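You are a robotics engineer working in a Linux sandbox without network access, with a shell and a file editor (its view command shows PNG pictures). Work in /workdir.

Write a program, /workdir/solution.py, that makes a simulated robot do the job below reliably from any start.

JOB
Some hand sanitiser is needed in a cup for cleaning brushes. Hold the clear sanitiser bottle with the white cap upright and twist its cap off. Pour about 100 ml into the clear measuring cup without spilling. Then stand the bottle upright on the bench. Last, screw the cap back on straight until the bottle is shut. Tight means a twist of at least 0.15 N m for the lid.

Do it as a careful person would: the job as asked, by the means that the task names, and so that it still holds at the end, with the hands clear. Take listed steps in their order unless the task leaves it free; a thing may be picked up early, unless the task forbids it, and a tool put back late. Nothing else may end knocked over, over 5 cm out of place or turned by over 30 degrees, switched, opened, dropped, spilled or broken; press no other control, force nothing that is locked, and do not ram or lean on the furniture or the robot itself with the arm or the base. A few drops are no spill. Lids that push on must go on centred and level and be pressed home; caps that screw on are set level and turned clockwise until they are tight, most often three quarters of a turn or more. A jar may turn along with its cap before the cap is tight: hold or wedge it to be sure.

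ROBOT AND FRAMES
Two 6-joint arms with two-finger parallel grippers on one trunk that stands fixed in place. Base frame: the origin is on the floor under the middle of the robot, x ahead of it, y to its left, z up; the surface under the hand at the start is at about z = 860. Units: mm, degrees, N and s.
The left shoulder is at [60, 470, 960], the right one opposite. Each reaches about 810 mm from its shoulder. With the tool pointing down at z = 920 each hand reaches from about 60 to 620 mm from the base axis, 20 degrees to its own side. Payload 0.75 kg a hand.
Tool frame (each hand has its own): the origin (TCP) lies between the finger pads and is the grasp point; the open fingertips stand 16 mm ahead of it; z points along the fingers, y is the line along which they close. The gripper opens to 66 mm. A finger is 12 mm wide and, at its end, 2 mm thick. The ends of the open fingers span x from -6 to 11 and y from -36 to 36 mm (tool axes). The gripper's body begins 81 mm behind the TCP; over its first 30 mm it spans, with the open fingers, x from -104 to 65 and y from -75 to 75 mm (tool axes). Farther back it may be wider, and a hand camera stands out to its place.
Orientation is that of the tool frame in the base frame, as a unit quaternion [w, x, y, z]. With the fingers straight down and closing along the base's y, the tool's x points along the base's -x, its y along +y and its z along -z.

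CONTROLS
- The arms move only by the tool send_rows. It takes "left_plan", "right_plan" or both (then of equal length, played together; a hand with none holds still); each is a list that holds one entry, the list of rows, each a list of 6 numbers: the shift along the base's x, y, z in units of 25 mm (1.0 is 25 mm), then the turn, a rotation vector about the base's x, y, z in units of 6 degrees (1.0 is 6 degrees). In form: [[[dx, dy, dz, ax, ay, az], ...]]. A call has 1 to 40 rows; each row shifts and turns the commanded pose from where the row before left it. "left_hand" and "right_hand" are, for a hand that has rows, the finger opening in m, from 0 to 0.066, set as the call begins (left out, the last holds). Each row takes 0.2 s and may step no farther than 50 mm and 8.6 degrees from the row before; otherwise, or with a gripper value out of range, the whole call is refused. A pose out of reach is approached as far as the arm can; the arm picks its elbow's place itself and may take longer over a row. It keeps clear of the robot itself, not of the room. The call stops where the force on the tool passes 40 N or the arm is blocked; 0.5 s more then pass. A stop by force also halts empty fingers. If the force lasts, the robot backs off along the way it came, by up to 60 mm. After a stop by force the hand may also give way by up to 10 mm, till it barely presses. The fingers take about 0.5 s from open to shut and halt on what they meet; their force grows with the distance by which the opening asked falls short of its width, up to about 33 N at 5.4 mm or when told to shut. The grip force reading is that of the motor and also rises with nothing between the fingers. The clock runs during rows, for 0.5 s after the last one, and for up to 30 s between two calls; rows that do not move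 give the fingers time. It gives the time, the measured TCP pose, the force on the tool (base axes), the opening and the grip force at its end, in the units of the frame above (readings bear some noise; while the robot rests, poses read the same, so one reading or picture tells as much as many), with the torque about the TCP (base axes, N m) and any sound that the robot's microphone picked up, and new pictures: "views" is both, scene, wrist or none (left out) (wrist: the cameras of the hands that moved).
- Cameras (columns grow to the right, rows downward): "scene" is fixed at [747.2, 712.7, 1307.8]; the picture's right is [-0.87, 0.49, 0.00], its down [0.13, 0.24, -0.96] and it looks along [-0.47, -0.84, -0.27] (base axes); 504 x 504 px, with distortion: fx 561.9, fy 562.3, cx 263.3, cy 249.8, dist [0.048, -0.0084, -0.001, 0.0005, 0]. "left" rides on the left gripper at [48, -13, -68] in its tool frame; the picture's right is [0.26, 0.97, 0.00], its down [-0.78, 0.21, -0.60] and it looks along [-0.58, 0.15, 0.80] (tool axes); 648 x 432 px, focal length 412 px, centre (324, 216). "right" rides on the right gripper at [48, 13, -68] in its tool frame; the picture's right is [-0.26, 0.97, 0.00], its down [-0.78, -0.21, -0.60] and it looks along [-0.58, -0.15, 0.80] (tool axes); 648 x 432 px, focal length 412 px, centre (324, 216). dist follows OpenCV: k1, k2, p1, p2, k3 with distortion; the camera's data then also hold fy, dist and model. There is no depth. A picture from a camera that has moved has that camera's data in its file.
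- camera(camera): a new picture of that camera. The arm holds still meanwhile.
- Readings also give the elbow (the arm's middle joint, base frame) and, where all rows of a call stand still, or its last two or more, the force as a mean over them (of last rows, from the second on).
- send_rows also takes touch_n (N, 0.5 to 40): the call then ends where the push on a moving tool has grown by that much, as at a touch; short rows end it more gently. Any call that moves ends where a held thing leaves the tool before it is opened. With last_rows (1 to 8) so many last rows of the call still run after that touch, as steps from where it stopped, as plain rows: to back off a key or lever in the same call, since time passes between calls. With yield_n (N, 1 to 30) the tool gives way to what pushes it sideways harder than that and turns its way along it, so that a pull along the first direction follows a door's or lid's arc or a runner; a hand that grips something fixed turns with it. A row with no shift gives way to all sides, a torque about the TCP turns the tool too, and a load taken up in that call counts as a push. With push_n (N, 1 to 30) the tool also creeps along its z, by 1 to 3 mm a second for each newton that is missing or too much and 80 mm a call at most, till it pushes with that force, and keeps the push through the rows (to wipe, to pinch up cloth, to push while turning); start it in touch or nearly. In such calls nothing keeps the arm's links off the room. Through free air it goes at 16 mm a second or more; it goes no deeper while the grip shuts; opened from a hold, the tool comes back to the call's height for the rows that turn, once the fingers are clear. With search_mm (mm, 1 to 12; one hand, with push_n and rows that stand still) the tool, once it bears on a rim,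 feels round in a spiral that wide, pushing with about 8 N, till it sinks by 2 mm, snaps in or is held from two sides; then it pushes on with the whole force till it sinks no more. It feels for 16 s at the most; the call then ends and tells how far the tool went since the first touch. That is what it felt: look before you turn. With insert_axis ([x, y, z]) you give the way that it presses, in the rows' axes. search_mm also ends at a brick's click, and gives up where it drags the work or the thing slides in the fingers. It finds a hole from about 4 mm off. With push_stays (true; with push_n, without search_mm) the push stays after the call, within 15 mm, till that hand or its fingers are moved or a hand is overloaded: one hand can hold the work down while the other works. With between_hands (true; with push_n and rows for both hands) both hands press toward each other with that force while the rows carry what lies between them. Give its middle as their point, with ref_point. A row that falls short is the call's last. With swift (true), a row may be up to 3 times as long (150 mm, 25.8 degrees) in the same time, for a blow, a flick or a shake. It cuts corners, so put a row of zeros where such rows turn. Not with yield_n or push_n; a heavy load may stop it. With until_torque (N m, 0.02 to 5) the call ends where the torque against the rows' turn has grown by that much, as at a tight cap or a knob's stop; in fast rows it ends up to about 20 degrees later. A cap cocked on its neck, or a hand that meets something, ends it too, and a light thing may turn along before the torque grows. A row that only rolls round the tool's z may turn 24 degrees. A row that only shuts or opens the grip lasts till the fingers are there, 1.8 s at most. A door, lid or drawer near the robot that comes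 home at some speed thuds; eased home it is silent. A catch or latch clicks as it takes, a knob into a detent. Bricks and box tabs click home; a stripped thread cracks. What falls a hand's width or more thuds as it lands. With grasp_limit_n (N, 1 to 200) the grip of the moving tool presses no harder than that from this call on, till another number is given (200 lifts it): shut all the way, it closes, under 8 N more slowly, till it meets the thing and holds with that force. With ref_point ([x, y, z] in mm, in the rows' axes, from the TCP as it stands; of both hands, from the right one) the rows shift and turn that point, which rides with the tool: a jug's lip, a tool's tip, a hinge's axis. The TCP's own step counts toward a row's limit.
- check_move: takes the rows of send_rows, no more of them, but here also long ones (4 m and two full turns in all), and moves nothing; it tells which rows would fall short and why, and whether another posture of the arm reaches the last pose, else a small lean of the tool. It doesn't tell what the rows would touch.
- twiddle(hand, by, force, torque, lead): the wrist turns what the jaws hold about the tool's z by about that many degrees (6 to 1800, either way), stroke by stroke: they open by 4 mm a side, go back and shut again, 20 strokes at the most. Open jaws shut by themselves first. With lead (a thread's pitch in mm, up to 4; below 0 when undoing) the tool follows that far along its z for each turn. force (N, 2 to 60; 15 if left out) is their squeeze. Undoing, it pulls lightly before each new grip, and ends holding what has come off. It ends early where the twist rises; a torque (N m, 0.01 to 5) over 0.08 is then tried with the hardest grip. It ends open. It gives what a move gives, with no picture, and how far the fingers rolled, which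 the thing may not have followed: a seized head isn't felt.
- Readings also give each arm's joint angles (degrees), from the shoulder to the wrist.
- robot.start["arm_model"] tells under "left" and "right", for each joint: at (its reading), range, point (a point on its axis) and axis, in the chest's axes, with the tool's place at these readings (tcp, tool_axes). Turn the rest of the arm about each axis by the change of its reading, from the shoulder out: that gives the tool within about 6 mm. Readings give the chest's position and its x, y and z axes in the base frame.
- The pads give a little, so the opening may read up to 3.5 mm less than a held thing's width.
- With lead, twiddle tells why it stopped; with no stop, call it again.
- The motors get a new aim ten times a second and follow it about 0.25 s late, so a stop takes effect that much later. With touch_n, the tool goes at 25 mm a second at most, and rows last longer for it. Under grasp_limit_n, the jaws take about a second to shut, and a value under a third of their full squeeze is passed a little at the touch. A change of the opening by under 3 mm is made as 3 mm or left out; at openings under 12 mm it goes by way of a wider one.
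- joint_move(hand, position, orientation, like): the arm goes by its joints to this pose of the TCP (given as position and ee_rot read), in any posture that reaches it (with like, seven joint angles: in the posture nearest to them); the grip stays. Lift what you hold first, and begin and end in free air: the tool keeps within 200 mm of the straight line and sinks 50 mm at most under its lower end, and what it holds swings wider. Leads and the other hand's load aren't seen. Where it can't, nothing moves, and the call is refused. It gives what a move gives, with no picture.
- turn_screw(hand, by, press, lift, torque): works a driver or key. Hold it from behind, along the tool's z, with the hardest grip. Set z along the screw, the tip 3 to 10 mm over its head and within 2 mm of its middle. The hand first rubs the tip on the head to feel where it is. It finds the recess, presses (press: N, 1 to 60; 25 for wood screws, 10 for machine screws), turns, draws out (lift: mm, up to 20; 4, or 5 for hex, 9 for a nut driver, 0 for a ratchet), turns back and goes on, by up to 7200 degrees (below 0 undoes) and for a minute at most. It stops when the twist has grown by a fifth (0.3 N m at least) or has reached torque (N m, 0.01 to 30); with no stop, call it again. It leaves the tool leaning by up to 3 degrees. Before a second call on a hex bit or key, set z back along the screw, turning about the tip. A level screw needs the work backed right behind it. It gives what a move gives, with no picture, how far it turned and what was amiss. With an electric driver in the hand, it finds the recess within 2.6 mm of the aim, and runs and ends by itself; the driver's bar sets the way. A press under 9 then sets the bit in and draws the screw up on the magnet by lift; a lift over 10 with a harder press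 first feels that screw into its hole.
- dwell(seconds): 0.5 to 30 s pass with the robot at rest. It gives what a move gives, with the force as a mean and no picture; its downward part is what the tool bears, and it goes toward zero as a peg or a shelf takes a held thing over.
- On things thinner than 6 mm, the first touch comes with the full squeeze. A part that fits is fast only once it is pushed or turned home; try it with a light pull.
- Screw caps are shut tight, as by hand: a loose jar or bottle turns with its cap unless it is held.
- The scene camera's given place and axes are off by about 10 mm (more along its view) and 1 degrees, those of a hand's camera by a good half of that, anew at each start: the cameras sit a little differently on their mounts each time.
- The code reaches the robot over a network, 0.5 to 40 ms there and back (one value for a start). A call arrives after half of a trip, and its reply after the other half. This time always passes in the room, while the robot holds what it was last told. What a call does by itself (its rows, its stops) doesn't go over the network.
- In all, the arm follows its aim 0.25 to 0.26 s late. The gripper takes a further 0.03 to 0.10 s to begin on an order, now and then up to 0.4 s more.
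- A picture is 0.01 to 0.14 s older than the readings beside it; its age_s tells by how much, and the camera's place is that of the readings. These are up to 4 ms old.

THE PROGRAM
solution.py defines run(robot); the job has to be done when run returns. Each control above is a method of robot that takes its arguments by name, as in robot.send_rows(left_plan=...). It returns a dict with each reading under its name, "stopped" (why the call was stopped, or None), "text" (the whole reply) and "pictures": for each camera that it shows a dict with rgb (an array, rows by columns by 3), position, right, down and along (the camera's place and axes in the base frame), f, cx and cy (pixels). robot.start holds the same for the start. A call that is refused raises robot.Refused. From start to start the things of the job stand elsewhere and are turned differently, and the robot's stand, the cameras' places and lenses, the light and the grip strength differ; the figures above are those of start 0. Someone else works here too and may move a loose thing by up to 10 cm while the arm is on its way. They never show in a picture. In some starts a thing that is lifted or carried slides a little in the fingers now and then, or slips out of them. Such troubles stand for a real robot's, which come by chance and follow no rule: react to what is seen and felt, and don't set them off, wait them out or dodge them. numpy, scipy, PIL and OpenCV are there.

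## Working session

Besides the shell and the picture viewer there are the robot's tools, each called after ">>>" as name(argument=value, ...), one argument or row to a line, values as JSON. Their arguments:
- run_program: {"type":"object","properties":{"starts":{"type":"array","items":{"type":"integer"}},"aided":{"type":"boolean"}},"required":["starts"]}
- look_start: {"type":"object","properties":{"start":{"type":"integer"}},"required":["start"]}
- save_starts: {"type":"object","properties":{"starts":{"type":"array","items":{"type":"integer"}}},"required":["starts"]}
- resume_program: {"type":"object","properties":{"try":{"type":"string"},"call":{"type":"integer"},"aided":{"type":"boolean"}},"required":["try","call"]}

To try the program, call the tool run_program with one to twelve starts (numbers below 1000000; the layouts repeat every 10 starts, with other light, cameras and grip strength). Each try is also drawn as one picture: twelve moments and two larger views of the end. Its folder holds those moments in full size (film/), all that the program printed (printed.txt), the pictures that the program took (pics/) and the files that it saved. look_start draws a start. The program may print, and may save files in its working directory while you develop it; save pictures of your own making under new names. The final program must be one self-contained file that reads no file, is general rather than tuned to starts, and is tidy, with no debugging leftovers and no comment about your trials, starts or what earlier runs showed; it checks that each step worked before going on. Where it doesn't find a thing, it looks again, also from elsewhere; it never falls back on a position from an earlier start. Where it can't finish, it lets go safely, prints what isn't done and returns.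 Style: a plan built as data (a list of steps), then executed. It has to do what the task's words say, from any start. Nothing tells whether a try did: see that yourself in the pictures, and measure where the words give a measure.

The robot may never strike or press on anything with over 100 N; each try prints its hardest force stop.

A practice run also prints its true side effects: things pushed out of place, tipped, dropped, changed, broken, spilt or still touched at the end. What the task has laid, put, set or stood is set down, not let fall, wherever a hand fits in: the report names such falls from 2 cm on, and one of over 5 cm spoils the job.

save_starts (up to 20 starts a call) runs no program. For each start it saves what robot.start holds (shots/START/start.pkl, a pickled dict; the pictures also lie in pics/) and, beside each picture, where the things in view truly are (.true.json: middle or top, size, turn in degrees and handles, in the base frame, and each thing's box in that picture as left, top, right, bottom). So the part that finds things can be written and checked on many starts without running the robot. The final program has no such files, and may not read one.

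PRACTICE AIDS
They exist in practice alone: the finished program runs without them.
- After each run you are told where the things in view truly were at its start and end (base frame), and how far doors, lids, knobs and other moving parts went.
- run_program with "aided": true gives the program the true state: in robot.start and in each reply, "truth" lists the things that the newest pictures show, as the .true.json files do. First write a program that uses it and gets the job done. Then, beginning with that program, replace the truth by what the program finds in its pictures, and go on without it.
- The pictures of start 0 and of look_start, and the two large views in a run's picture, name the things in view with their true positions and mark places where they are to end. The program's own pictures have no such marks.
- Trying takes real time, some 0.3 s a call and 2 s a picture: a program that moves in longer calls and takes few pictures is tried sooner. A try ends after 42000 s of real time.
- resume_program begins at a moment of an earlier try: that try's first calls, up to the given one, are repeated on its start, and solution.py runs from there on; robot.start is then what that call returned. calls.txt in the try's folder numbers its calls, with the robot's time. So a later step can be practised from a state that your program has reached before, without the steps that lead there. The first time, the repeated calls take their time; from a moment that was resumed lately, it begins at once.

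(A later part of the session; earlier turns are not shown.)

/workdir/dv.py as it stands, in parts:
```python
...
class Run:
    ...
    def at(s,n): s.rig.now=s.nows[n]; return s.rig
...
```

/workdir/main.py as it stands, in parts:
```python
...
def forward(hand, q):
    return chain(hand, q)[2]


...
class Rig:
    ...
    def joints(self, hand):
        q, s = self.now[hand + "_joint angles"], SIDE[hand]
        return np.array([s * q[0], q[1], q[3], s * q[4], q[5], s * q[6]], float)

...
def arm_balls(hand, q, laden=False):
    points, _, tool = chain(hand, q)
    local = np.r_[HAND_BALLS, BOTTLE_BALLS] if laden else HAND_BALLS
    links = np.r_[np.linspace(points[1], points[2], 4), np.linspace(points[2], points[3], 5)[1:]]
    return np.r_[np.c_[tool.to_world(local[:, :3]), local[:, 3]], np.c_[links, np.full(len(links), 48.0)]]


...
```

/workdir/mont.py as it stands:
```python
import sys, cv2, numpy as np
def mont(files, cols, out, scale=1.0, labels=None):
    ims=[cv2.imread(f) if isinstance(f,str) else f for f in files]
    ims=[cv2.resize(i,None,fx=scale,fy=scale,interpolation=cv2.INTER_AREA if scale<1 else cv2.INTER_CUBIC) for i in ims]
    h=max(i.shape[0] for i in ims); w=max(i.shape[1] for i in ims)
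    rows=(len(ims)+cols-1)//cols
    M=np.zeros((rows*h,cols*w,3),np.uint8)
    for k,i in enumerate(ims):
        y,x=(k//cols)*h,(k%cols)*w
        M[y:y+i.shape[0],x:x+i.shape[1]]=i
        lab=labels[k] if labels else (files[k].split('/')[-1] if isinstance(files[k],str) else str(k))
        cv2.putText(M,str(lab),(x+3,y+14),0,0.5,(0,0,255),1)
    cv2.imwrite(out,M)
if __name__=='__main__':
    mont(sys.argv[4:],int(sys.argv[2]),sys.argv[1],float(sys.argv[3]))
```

```bash
cd /workdir && cat tr.py lgs.py harness.py; cat src/a_geometry.py src/d_find.py
```

```text
"""tr.py RUN first last: calibrated poses per call"""
import sys
from dv import *
R=Run(sys.argv[1])
for n in range(int(sys.argv[2]),min(int(sys.argv[3])+1,len(R.L))):
    name,kw,r=R.L[n]
    if name=='camera' : print(n,'camera',kw['camera']); continue
    rig=R.at(n); hs=[h for h in SIDE if h+'_plan' in kw or kw.get('hand')==h]
    opts={k:v for k,v in kw.items() if not k.endswith('_plan') and k not in('position','orientation','like','hand')}
    tot=[(np.sum(kw[h+'_plan'][0],0)*[25,25,25,6,6,6],len(kw[h+'_plan'][0])) for h in hs if h+'_plan' in kw]
    s=f'{n} t{r.get("t",0):.1f} {hs[0][0] if hs else name}'+(' %s x%d'%(np.array2string(tot[0][0],precision=0),tot[0][1]) if tot else ' swing')+(' '+str(opts) if opts else '')
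    for h in SIDE: s+=f' | {h[0]} {rig.pose(h).p} q5 {rig.joints(h)[5]:.0f} g{rig.gap(h):.1f}'+(f' F{np.array(rig.now[h+"_wrist_force"]).round(0)}' if h in hs else '')
    print(' '.join(s.split()).replace('. ',' ').replace("'",''))
"""lgs.py cols scale RUN:n,n,n ..."""
import sys,lg
from mont import mont
ims,lab=[],[]
for a in sys.argv[3:]:
    r,ns=a.split(':'); r=r if 'start' in r else r.replace('_','_start'); P=lg.pics(r)
    for n in ns.split(','):
        for k,c,p in P:
            if k==int(n): ims.append(lg.img(p)); lab.append(f'{r[-2:]}:{k}{c[0]}')
mont(ims,int(sys.argv[1]),'view/a.png',float(sys.argv[2]),lab)
"""Dev harness: records calls to log.pkl (streamed), stdout to out.txt; can replay a log up to a call and go on live."""
import os
os.environ['OMP_NUM_THREADS']=os.environ['OPENBLAS_NUM_THREADS']='1'
import sys,pickle,shutil,traceback,time,cv2,numpy as np
cv2.setNumThreads(1)
np.set_printoptions(precision=1,suppress=True,linewidth=200)
def pack(r):
    r=dict(r); r['pictures']={c:{**p,'rgb':cv2.imencode('.png',np.ascontiguousarray(p['rgb']),[cv2.IMWRITE_PNG_COMPRESSION,1])[1]} for c,p in r.get('pictures',{}).items()}; return r
def unpack(r):
    r=dict(r); r['pictures']={c:{**p,'rgb':cv2.imdecode(p['rgb'],1)} for c,p in r.get('pictures',{}).items()}; return r
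def read(run):
    out=[]
    with open(run if run.endswith('.pkl') else f'/workdir/runs/{run}/log.pkl','rb') as f:
        while True:
            try: out.append(pickle.load(f))
            except (EOFError,pickle.UnpicklingError): return out
class EndOfLog(BaseException): pass
class Refused(Exception): pass
class Tap:
    def __init__(s,robot,old=None,upto=None,save=True):
        s._r=robot; s.t=0.0; s._old=old; s._upto=(len(old)-1 if upto is None else upto) if old else 0; s.n=0
        s.Refused=robot.Refused if robot else Refused
        s.start=unpack(old[0][2]) if old else robot.start
        s._f=open('log.pkl','wb') if save else None; s._w('start',{},pack(s.start)); s.truth={}; s._t(s.start)
    def _w(s,*x):
        if s._f: pickle.dump(x,s._f); s._f.flush()
    def _t(s,r):
        for t in r.get('truth') or []:
            if t['name'] in('sanitiser bottle','lid','mixing cup'):
                k=t['name']; old=s.truth.get(k)
                if k=='lid' and t['size'][0]>40: continue
                if k=='mixing cup' and t['yaw']==90 and (old is None or np.hypot(*np.subtract(old['centre'],t['centre'])[:2])>30): continue
                s.truth[k]=t
    def __getattr__(s,name):
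        if name.startswith('_'): raise AttributeError(name)
        def call(**kw):
            s.n+=1
            if s.n<=s._upto:
                n,k,p=s._old[s.n]
                if n!=name: raise EndOfLog(f'replay out of step at {s.n}: {n} vs {name}')
                s._w(n,k,p)
                if 'refused' in p: raise s.Refused(p['refused'])
                r=unpack(p)
            else:
                if s._r is None: raise EndOfLog('end')
                try: r=getattr(s._r,name)(**kw)
                except s.Refused as e: s._w(name,kw,{'refused':str(e)}); print('REFUSED',name,e); raise
                s._w(name,kw,pack(r))
            s._t(r); s.t=r.get('t',s.t)
            extra=[l for l in r['text'].split('\n') if not l.startswith(('left_','right_','chest','t: ','taken','truth')) and 'joints allow' not in l and l.strip()]
            if extra: print(f'   [{s.n} {name} t={r.get("t")}]',' | '.join(extra)[:400])
            return r
        return call
def run(robot,fn,old=None,upto=None):
    shutil.copy('/workdir/main.py','main_copy.py')
    out=sys.stdout; sys.stdout=open('out.txt','w',buffering=1); t=time.time()
    tap=Tap(robot,read(old) if old else None,upto)
    try: fn(tap)
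    except BaseException: traceback.print_exc(file=sys.stdout); print('EXC',traceback.format_exc()[-150:],file=out)
    print('real %.0f s cpu %.0f s calls %d'%(time.time()-t,time.process_time(),tap.n)); sys.stdout.close(); sys.stdout=out
# ---------------------------------------------------------------- geometry

UP = np.array([0.0, 0.0, 1.0])


def turn(vector):
    """Rotation matrix of a rotation vector given in degrees."""
    return cv2.Rodrigues(np.radians(np.asarray(vector, float)))[0]


def turn_of(matrix):
    """Rotation vector, in degrees, of a rotation matrix."""
    return np.degrees(Rotation.from_matrix(matrix).as_rotvec())


def about_y(angle):
    c, s = math.cos(math.radians(angle)), math.sin(math.radians(angle))
    return np.array([[c, 0, s], [0, 1, 0], [-s, 0, c]])


def about_z(angle):
    c, s = math.cos(math.radians(angle)), math.sin(math.radians(angle))
    return np.array([[c, -s, 0], [s, c, 0], [0, 0, 1]])


def unit(v):
    return v / (np.linalg.norm(v, axis=-1, keepdims=True) + 1e-12)


def heading_of(v):
    return math.degrees(math.atan2(v[1], v[0]))


def toward(heading):
    return about_z(heading)[:, 0]


def angle_between(a, b):
    return math.degrees(math.acos(np.clip(unit(a) @ unit(b), -1, 1)))


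def align(a, b):
    """The least rotation that takes direction a to direction b."""
    axis = np.cross(a, b)
    return turn(axis / (np.linalg.norm(axis) + 1e-12) * angle_between(a, b))


def cross_matrices(v):
    m = np.zeros(v.shape[:-1] + (3, 3))
    m[..., 0, 1], m[..., 0, 2], m[..., 1, 2] = -v[..., 2], v[..., 1], -v[..., 0]
    return m - np.swapaxes(m, -1, -2)


class Pose:
    """A place p and axes R."""

    def __init__(self, p, R=None):
        self.p = np.array(p, float)
        self.R = np.eye(3) if R is None else R

    def __mul__(self, other):
        return Pose(self.p + self.R @ other.p, self.R @ other.R)

    def inverse(self):
        return Pose(-self.R.T @ self.p, self.R.T)

    def to_world(self, points):
        return np.asarray(points) @ self.R.T + self.p

    def to_local(self, points):
        return (np.asarray(points) - self.p) @ self.R

    def shifted(self, by):
        return Pose(self.p + by, self.R)

    def turned(self, rotation, about):
        return Pose(about + rotation @ (self.p - about), rotation @ self.R)

    def step_to(self, other):
        """Shift (mm) and turn (degrees) that lead to the other pose."""
        return np.r_[other.p - self.p, turn_of(other.R @ self.R.T)]

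    def stepped(self, step):
        return Pose(self.p + step[:3], turn(step[3:]) @ self.R)


def tool_axes(heading, pitch, roll=0.0):
    """Axes of a tool that points along a heading, pitched down from level and rolled."""
    return about_z(heading) @ about_y(90 + pitch) @ about_z(roll)


# ---------------------------------------------------------------- kinematics

SIDE = {"left": -1, "right": 1}
OTHER = {"left": "right", "right": "left"}
SHOULDER = {"left": np.array([60.0, 470.0, 960.0]), "right": np.array([60.0, -470.0, 960.0])}
UPPER_ARM = np.array([59.55, 0.0, 300.0])
FOREARM = 300.0
WRIST_TO_TCP = 200.0
JOINT_LOW = np.array([-175, -104, 2, -175, -105, -175])
JOINT_HIGH = np.array([175, 70, 178, 175, 126, 175])


def chain(hand, q):
    """A point on each joint's axis, the axes, and the tool's pose at joint angles q."""
    shoulder = SHOULDER[hand]
    upper = about_z(q[0]) @ about_y(q[1])
    elbow = shoulder + upper @ UPPER_ARM
    fore = upper @ about_y(q[2]) @ about_z(q[3])
    wrist = elbow + fore[:, 2] * FOREARM
    R = fore @ about_y(q[4]) @ about_z(q[5])
    points = np.array([shoulder, shoulder, elbow, wrist, wrist, wrist])
    axes = np.array([UP, upper[:, 1], upper[:, 1], fore[:, 2], fore[:, 1], R[:, 2]])
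    return points, axes, Pose(wrist + R[:, 2] * WRIST_TO_TCP, R)


def forward(hand, q):
    return chain(hand, q)[2]


def joints_for(hand, pose, near=None):
    """Elbow-up joint angles for a tool pose, or None where it is out of reach."""
    d = pose.p - pose.R[:, 2] * WRIST_TO_TCP - SHOULDER[hand]
    upper = np.linalg.norm(UPPER_ARM)
    crook = math.degrees(math.atan2(UPPER_ARM[0], UPPER_ARM[2]))
    cosine = (d @ d - upper ** 2 - FOREARM ** 2) / (2 * upper * FOREARM)
    if abs(cosine) > 1:
        return None
    bend = math.acos(cosine)
    lean = math.atan2(math.hypot(d[0], d[1]), d[2])
    lean -= math.atan2(FOREARM * math.sin(bend), upper + FOREARM * cosine)
    arm = [heading_of(d), math.degrees(lean) - crook, math.degrees(bend) + crook]
    M = (about_z(arm[0]) @ about_y(arm[1] + arm[2])).T @ pose.R
    wrist = np.degrees([math.atan2(M[1, 2], M[0, 2]), math.acos(np.clip(M[2, 2], -1, 1)),
                        math.atan2(M[2, 1], -M[2, 0])])
    flipped = (wrist * [1, -1, 1] + [360, 180, 360]) % 360 - 180
    forearm_roll = 0.0 if near is None else near[3]
    return np.r_[arm, min((wrist, flipped), key=lambda w: abs(w[0] - forearm_roll))]


def joint_room(q):
    """Degrees left to the nearest joint limit."""
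    return -np.inf if q is None else min((q - JOINT_LOW).min(), (JOINT_HIGH - q).min())
# ---------------------------------------------------------------- finding the things

# How a thing looks: its outline, the colours and contrast that show it, the step to search in,
# and the least evidence that counts as having found it.
Look = collections.namedtuple("Look", "outline colour faint step enough")


def ring(height, facing):
    """The white neck ring, seen from above (facing 1) or from below (-1)."""
    return np.r_[arc(13.7, height - facing, 1, -80, 80, 10), arc(13.7, height + facing, 1, 100, 260, 10),
                 arc(10.7, height + facing, -1, count=16)]


BOTTLE_FOOT = arc(27, 0, -1, -70, 70, 8)
SHUT_BOTTLE = Look(np.r_[arc(13.5, SHUT_HEIGHT, 1, count=16), BOTTLE_FOOT], WHITENESS, 0.08, 6, 0.48)
OPEN_BOTTLE = Look(np.r_[ring(RING_HEIGHT, 1)[::2], BOTTLE_FOOT], WHITENESS, 0.08, 3, 0.4)
RING_FROM_ABOVE = Look(ring(RING_HEIGHT, 1), WHITENESS, 0.08, 2, 0.5)
RING_FROM_BELOW = Look(ring(RING_HEIGHT, -1), GREY, 0.05, 2, 0.35)
CAP_FROM_BELOW = Look(np.r_[ring(RING_HEIGHT, -1)[10:], arc(13.7, SHUT_HEIGHT, 1, -70, 70, 10),
                            sides((CAP_RADIUS, 167), (CAP_RADIUS, 179), 1, 5)], GREY, 0.08, 2.5, 0.57)
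CAP_TOP = Look(arc(13.5, 0, 1), WHITENESS, 0.06, 2.5, 0.74)
HELD_CAP = Look(np.r_[arc(13.4, -0.5, 0, 80, 280, 20), arc(12.5, 0, -1, -55, 55, 8), arc(13.6, -1, 1, -55, 55, 8),
                      arc(CAP_RADIUS, -15, 0, -65, 65, 14)], REDNESS, 0.04, 1, 0.55)
CUP = Look(np.r_[sides((33, 15), (39, 85), -1, 7), arc(39.5, CUP_HEIGHT, -1, 110, 250, 6),
                 arc(39.5, CUP_HEIGHT, 1, -70, 70, 8), arc(32, 0, -1, -60, 60, 6)], GREY, 0.05, 5, 0.38)


def candidates(views, look, near, half, rise=3.0):
    """The likeliest places, as (evidence, centre), within half mm of a point and about its height."""
    centres = grid(near, [*np.broadcast_to(half, 2), 0], look.step)
    found = []
    for _, centre in peaks(centres, evidence(views, look, centres, 0.6 * look.step), 25, 4):
        fine = grid(centre, [look.step, look.step, rise], look.step / 3)
        centre = fine[np.argmax(evidence(views, look, fine, 0.4 * look.step))]
        centre = fit(views, look, lambda x: (x, UP), centre, [3, 3, rise], np.r_[centre[:2], near[2]])
        found.append((evidence(views, look, centre[None], 0.4 * look.step)[0], centre))
    return sorted(found, key=lambda candidate: -candidate[0])


def locate(views, look, near, half, rise=3.0):
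    """Where a thing is, or None. The clear cup is told from opaque ones by casting no shadow."""
    for score, centre in candidates(views, look, near, half, rise):
        DEBUG('locate', [k for k, v in globals().items() if v is look], '%.2f' % score, centre, centre - near)  #D
        if score > look.enough and not (look is CUP and shadow(views, centre) > 0.16):
            return centre
    return None


def shadow(views, foot):
    """By what share the bench is darker just before a cup's foot than farther from it."""
    shares = []
    for view in views:
        light = view.shades(1.5, GREY)
        close, far = (view.sample(light, trace(view, arc(r, 0, 0, -50, 50, 9), foot)[0][0]) for r in (39, 75))
        shares += [1 - a / b for a, b in zip(close, far) if np.isfinite(a + b) and b > 0.5]
    return np.median(shares) if shares else 0.0


def find_held(view, look, tool, model, usual, trials, spread, before=None):
    """The pose in the tool's frame, model(numbers), of a thing that the hand holds; None if it is not seen.

    It takes more evidence to find it far from the pose that it had before.
    """
    def placed(numbers):
        pose = tool * model(numbers)
        return pose.p, pose.R[:, 2]

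    def score(several, reach):
        centres, axes = np.array([placed(numbers) for numbers in several]).swapaxes(0, 1)
        height = look.outline[:, 1].mean()
        jump = np.linalg.norm(centres + axes * height - (tool * before).to_world(UP * height), axis=1) if before else 0
        return evidence([view], look, centres, reach * look.step, axes) - 0.25 * np.minimum(jump / 9, 1) ** 2

    fits = [fit([view], look, placed, numbers, spread, usual) for _, numbers in peaks(trials, score(trials, 0.6), 3, 4)]
    scores = score(fits, 0.4)
    DEBUG('held %.2f' % scores.max(), fits[np.argmax(scores)])  #D
    return model(fits[np.argmax(scores)]) if scores.max() > look.enough else None


def bottle_in_hand(view, tool, before):
    """The bottle's foot in the tool that holds it; it may have slid and swivelled between the pads."""
    def model(numbers):
        height, swivel, sideways, ahead = numbers
        return Pose([0, sideways, ahead], about_y(swivel - 90)) * Pose(-UP * height)

    trials = np.insert(grid([118, 0, 0], [27, 24, 3], 1.5), 3, 0, 1)
    return find_held(view, RING_FROM_BELOW, tool, model, [GRIP_HEIGHT, 0, 0, 0], trials, [15, 6, 3, 3], before)


def cap_in_hand(view, tool):
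    """The top of the cap in the tool that holds it from above."""
    def model(numbers):
        return Pose(numbers[:3], about_y(180 + numbers[3]))

    trials = np.concatenate([np.insert(grid([1, 0, 4], [9, 1, 8], 1), 3, tilt, 1) for tilt in range(-20, 21, 10)])
    return find_held(view, HELD_CAP, tool, model, [1, 0, CAP_GRIP, 0], trials, [5, 2, 5, 10])


def volume_in_cup(level):
    """The ml under a level so high over the bench."""
    low, high = CUP_BORE + CUP_FLARE * CUP_FLOOR, CUP_BORE + CUP_FLARE * level
    return math.pi * max(0.0, level - CUP_FLOOR) * (low ** 2 + low * high + high ** 2) / 3000


def read_cup(view, empty, cup, least):
    """The ml in the cup, known to be least or more, or None: its surface has turned the picture blue-grey."""
    levels = [level for level in np.arange(1.0, 70, 0.25) if volume_in_cup(level) >= least]
    change = view.shades(0.8, REDNESS) / (empty.shades(0.8, REDNESS) + 0.05 if empty else 1)
    scores = []
    for level in levels:
        points, normals = trace(view, arc(CUP_BORE + CUP_FLARE * level, level, -1, count=48), cup)
        step = 1.3 * unit(normals[0])
        edge = np.tanh((view.sample(change, points[0] + step) - view.sample(change, points[0] - step)) / 0.06)
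        scores.append(np.nan_to_num(edge).mean())
    k = np.argmax(scores)
    DEBUG('level %.2f@%.1f' % (scores[k], levels[k]))  #D
    return volume_in_cup(levels[k]) if scores[k] > 0.4 else None


def map_bench(views, known):
    """Clear spots on the bench, and cylinders (x, y, radius, top) round all that stands there but the known."""
    cells = grid([480, 0, BENCH], [330, 620, 0], 10)
    light = []
    for view in views:
        seen = view.sample(np.where(view.free, cv2.GaussianBlur(np.float32(view.rgb.max(2)), (0, 0), 2), np.nan), cells)
        light.append(seen / np.nanpercentile(seen, 65))
    cells = cells.reshape(len(np.unique(cells[:, 0])), -1, 3)
    light = np.ma.median(np.ma.masked_invalid(light), 0).filled(np.nan).reshape(cells.shape[:2])
    light /= ndimage.percentile_filter(np.nan_to_num(light, nan=0.9), 75, 19)
    dark = ndimage.binary_opening(light < 0.9, np.ones((3, 3)))
    for foot in known:
        dark &= np.linalg.norm(cells - foot, axis=2) > 70
    bare = ndimage.binary_opening(np.isfinite(light) & ~dark, np.ones((5, 5)))
    spots = cells[::3, ::3][ndimage.distance_transform_edt(np.pad(bare, 1))[1:-1:3, 1:-1:3] > 4.5]
    left, others = dark & (np.cumsum(bare, 0) > 3), []
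    depth = 10 * ndimage.distance_transform_edt(left)
    while left.any():
        k = np.unravel_index(np.argmax(depth * left), left.shape)
        others.append([*cells[k][:2], depth[k] + 12, BENCH + 140])
        left &= np.linalg.norm(cells - cells[k], axis=2) > depth[k] + 22
    return list(spots), others
```

```bash
cd /workdir && python3 tr.py 012_start20 96 108; python3 lgs.py 2 0.8 012_20:101,107,128,134
```

```text
96 t131.5 r [ 4 2 74 1 -2 -0.] x6 | l [ 362.1 -143.3 963.4] q5 2 g51.0 | r [ 360.2 -319.7 939.4] q5 -162 g66.1 F[-0 -0 -9.]
97 camera right
98 t134.5 r [ -4 -2 221 -1 2 -1.] x10 | l [ 362.1 -143.3 963.4] q5 2 g51.0 | r [ 359 -320.1 1168.6] q5 -163 g66.1 F[-14 -6 -14.]
99 t138.0 r swing | l [ 362.1 -143.3 963.4] q5 2 g51.0 | r [ 64.3 63.9 1162.1] q5 53 g66.1 F[-0 2 5.]
100 t140.3 r [ -0 1 -173 0 -1 0.] x9 | l [ 362.1 -143.3 963.4] q5 2 g51.0 | r [ 64.5 63.3 993.1] q5 77 g66.1 F[0 4 5.]
101 camera right
102 t142.6 r [ 0 -2 181 1 0 -1.] x8 | l [ 362.1 -143.3 963.4] q5 2 g51.0 | r [ 63.7 63.2 1169.1] q5 54 g66.1 F[ 6 -26 -17.]
103 t144.5 r swing | l [ 357.3 -146.4 963.7] q5 3 g51.0 | r [ 361.9 -26.9 1083 ] q5 -28 g65.8 F[ -9 -13 -9.]
104 t145.5 r [ 0 0 24 1 -1 -0.] x1 | l [ 359.5 -145.1 963.7] q5 3 g51.0 | r [ 362 -25.9 1111.9] q5 -27 g66.1 F[-15 -23 -16.]
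105 t147.3 r swing | l [ 359.6 -144.9 963.6] q5 2 g51.0 | r [ 63.2 67.3 1152.3] q5 53 g66.1 F[ 1 -0 -3.]
106 t149.6 r [ -0 1 -179 0 -1 0.] x9 | l [ 359.7 -144.7 963.6] q5 2 g51.0 | r [ 64.7 62.9 987.4] q5 77 g66.1 F[-2 4 7.]
107 camera right
108 t150.8 l [-1 2 44 -1 -1 -0.] x3 | l [ 360.7 -143.6 981.7] q5 3 g51.0 F[ 6 -14 -11.] | r [ 64.7 62.5 986.8] q5 77 g66.1
```

View /workdir/view/a.png

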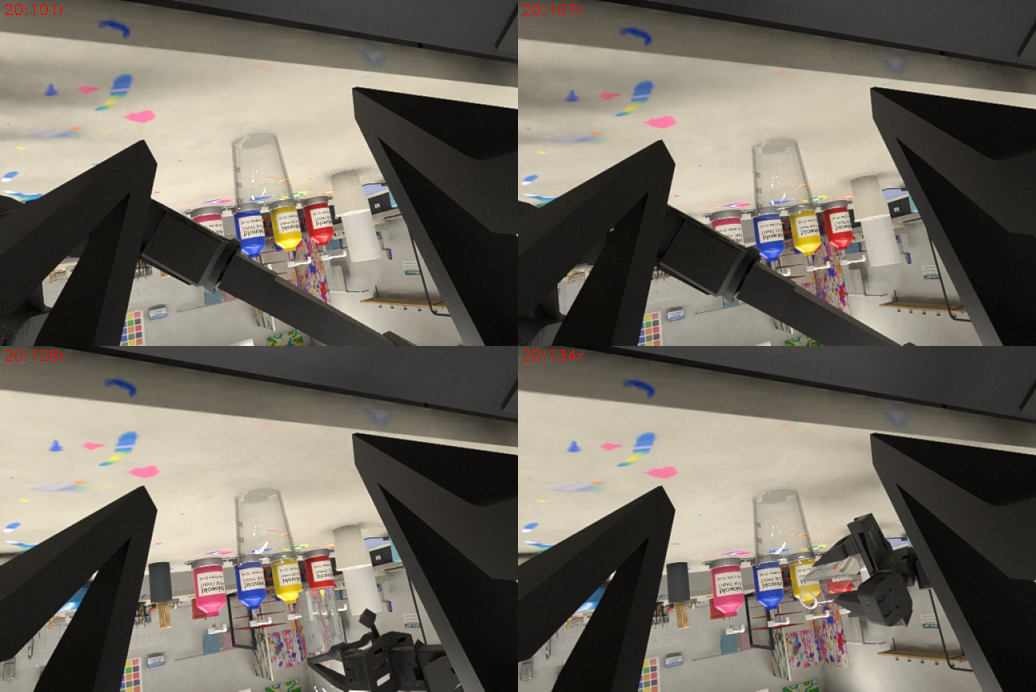

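```bash
cd /workdir && cat dv.py; cat > t34.py <<'E'
import sys
from dv import *
R=Run('012_start20')
rig=R.at(102); a=rig.joints('right'); busy=arm_balls('left',rig.joints('left'),True)
name,kw,r=R.L[103]; print(kw); print(r['text'][:300])
l=kw['like']; b=np.array([l[0],l[1],l[3],l[4],l[5],l[6]])
print(a,b)
for s in np.linspace(0,1,21):
    q=a+(b-a)*s; B=arm_balls('right',q); D=spatial.distance.cdist(B[:,:3],busy[:,:3])-B[:,3:]-busy[:,3]; i,j=np.unravel_index(D.argmin(),D.shape)
    print('%.2f'%s,forward('right',q).p,q,'%.0f'%D.min(),i,j)
rig=R.at(103); q=rig.joints('right'); print(q,(q-a)/(b-a))
B=arm_balls('right',q); D=spatial.distance.cdist(B[:,:3],busy[:,:3])-B[:,3:]-busy[:,3]; i,j=np.unravel_index(D.argmin(),D.shape); print(D.min(),i,j,len(B),len(busy),B[i],busy[j])
E
python3 t34.py
```

```text
"""dev: load a run's log, calibrate from its survey, give calibrated Views."""
import harness,pickle,os,glob
from main import *
from mont import mont
np.set_printoptions(precision=1,suppress=True,linewidth=200)
def runs(pat): return sorted((os.path.basename(d) for d in glob.glob('/workdir/runs/'+pat)),key=lambda r:(r[:3],int(r.split('start')[1])))
class Run:
    def __init__(s,run,ncal=18):
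        s.name=run; s.L=harness.read(run); s.rig=Rig(type('R',(),{'start':harness.unpack(s.L[0][2])})); s.nows=[]; now=None; s.T=[]; tap=harness.Tap.__new__(harness.Tap); tap.__dict__['truth']={}
        for name,kw,r in s.L:
            if 'left_position' in r: now=r
            s.nows.append(now); tap._t(r); s.T.append(dict(tap.truth))
        f=f'/workdir/runs/{run}/cal.pkl'; C=s.cal=s.rig.calibration
        s.survey=[s.view(n,c) for n in range(ncal+1) for c in s.L[n][2].get('pictures',{}) if c!='scene']
        if os.path.exists(f):
            C.errors,C.free,C.lift,st,s.good=pickle.load(open(f,'rb'))
            for v,k in zip(s.survey,st): v.stray=k; v.free=C.free[v.hand]; C.place(v)
        else:
            C.add(s.survey); s.good=C.solve(); pickle.dump((C.errors,C.free,C.lift,[v.stray for v in s.survey],s.good),open(f,'wb'))
    def at(s,n): s.rig.now=s.nows[n]; return s.rig
    def cams(s,cam): return [n for n,(_,_,r) in enumerate(s.L) if cam in r.get('pictures',{})]
    def tags(s,tag): return [int(l.split()[0]) for l in open(f'/workdir/runs/{s.name}/out.txt') if l[0].isdigit() and l.split(' ',1)[1].startswith(tag+' ')]
    def last(s,n,cam): return max(k for k in s.cams(cam) if k<=n)
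    def view(s,n,c=None):
        P=harness.unpack(s.L[n][2])['pictures']; c=c or list(P)[0]; rig=s.at(n)
        if c=='scene': return View(c,P[c],None)
        v=View(c,P[c],rig.joints(c)); v.free=rig.calibration.free.get(c,v.free); rig.calibration.place(v); return v
    def foot(s,n,k='mixing cup'): return np.r_[s.T[n][k]['centre'][:2],860.]
def crop(v,centre,w,h,out=3.0,img=None):
    """Upright virtual view centred on a point: w x h mm at `out` px per mm."""
    d=centre-v.pose.p; z=unit(d); x=unit(np.cross(z,UP)); y=np.cross(z,x)
    gx,gy=np.meshgrid((np.arange(int(w*out))-w*out/2)/out,(np.arange(int(h*out))-h*out/2)/out)
    p=v.project(centre+gx[...,None]*x+gy[...,None]*y).astype(np.float32)
    return cv2.remap(v.rgb if img is None else img,p[...,0],p[...,1],cv2.INTER_CUBIC)[:,:,::-1].copy()
def seen(v,p,m=0):
    x,y=v.project(p); return m<=x<648-m and m<=y<432-m and v.free[int(y),int(x)]>0
def out(ims,cols,labels=None,scale=1.0): mont(ims,cols,'view/a.png',scale,labels)
def drawn(v,outline,centre,at,w,h,o=3.0,axis=UP,img=None):
    """crop with an outline's points drawn."""
    im=crop(v,at,w,h,o,img); pts=trace(v,outline,centre,axis)[0][0]
    z=unit(at-v.pose.p); x=unit(np.cross(z,UP)); y=np.cross(z,x); d=pts-v.pose.p; d=d/(d@z)[:,None]*np.linalg.norm(at-v.pose.p)
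    for a,b in zip(d@x,d@y): cv2.circle(im,(int((a+w/2)*o*16),int((b+h/2)*o*16)),12,(0,0,255),-1,cv2.LINE_AA,4)
    return im
{'hand': 'right', 'position': [445.8762762921198, -135.83830106115732, 1097.2044785504077], 'orientation': [-0.15394819182620706, 0.8035725587522234, -0.5316233134171447, -0.21896974605004693], 'like': [29.34573764282944, 28.341916726399848, 0.0, 47.618711170722506, 31.053871406938633, 97.97144939602603, -77.59846350871176]}
t: 144.5
left_position: [356.9, -146.9, 970.5]
left_ee_rot: [0.621, 0.387, 0.575, -0.367]
left_wrist_force: [1.9, -7.3, 0.2]
left_wrist_torque: [0.32, 0.07, 0.18]
left_finger_gap: 51.0
left_finger_force: 32.3
left_joint angles: [64.2, 42.0, 0.0, 84.9, -0.5, -39.2, -3.0]
left_elbow: [167.2, 249.1, 11
[102.3  29.8  34.5 -37.4  96.8  54.1] [ 29.3  28.3  47.6  31.1  98.  -77.6]
0.00 [  67.5   62.  1168.4] [102.3  29.8  34.5 -37.4  96.8  54.1] 131 4 35
0.05 [  91.4   61.1 1159.1] [ 98.7  29.7  35.2 -34.   96.9  47.5] 112 4 35
0.10 [ 115.    59.  1150.3] [ 95.   29.7  35.8 -30.6  96.9  40.9] 97 4 35
0.15 [ 138.1   55.6 1142. ] [ 91.4  29.6  36.5 -27.1  97.   34.3] 86 4 35
0.20 [ 160.7   51.  1134.2] [ 87.7  29.5  37.1 -23.7  97.   27.8] 71 4 36
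0.25 [ 182.8   45.3 1127. ] [ 84.1  29.4  37.8 -20.3  97.1  21.2] 59 4 36
0.30 [ 204.3   38.5 1120.4] [ 80.4  29.4  38.4 -16.9  97.2  14.6] 53 4 36
0.35 [ 225.2   30.9 1114.4] [ 76.8  29.3  39.1 -13.4  97.2   8. ] 44 0 12
0.40 [ 245.5   22.3 1109. ] [ 73.1  29.2  39.7 -10.   97.3   1.4] 31 0 12
0.45 [ 265.2   12.9 1104.3] [69.5 29.1 40.4 -6.6 97.3 -5.2] 24 0 12
0.50 [ 284.3    2.7 1100.2] [ 65.8  29.1  41.1  -3.2  97.4 -11.7] 20 0 14
0.55 [ 302.8   -8.2 1096.9] [ 62.2  29.   41.7   0.2  97.4 -18.3] 11 0 13
0.60 [ 320.7  -19.8 1094.2] [ 58.5  28.9  42.4   3.7  97.5 -24.9] 6 0 13
0.65 [ 338.1  -32.  1092.2] [ 54.9  28.9  43.    7.1  97.6 -31.5] 7 4 11
0.70 [ 355.   -44.9 1090.8] [ 51.2  28.8  43.7  10.5  97.6 -38.1] 6 4 11
0.75 [ 371.3  -58.5 1090.2] [ 47.6  28.7  44.3  13.9  97.7 -44.7] 15 4 11
0.80 [ 387.2  -72.6 1090.3] [ 43.9  28.6  45.   17.4  97.7 -51.3] 28 4 13
0.85 [ 402.6  -87.4 1091. ] [ 40.3  28.6  45.7  20.8  97.8 -57.8] 44 4 13
0.90 [ 417.5 -102.9 1092.4] [ 36.6  28.5  46.3  24.2  97.9 -64.4] 63 4 30
0.95 [ 431.9 -119.  1094.5] [ 33.   28.4  47.   27.6  97.9 -71. ] 64 4 30
1.00 [ 445.9 -135.8 1097.2] [ 29.3  28.3  47.6  31.1  98.  -77.6] 70 4 30
[ 53.9  29.5  44.5   3.6  92.3 -27.8] [ 0.7  0.2  0.8  0.6 -3.8  0.6]
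-6.560144444584829 4 13 35 39 [ 331.3  -23.4 1070.8    9. ] [ 348.6  -22.2 1039.9   33. ]
```

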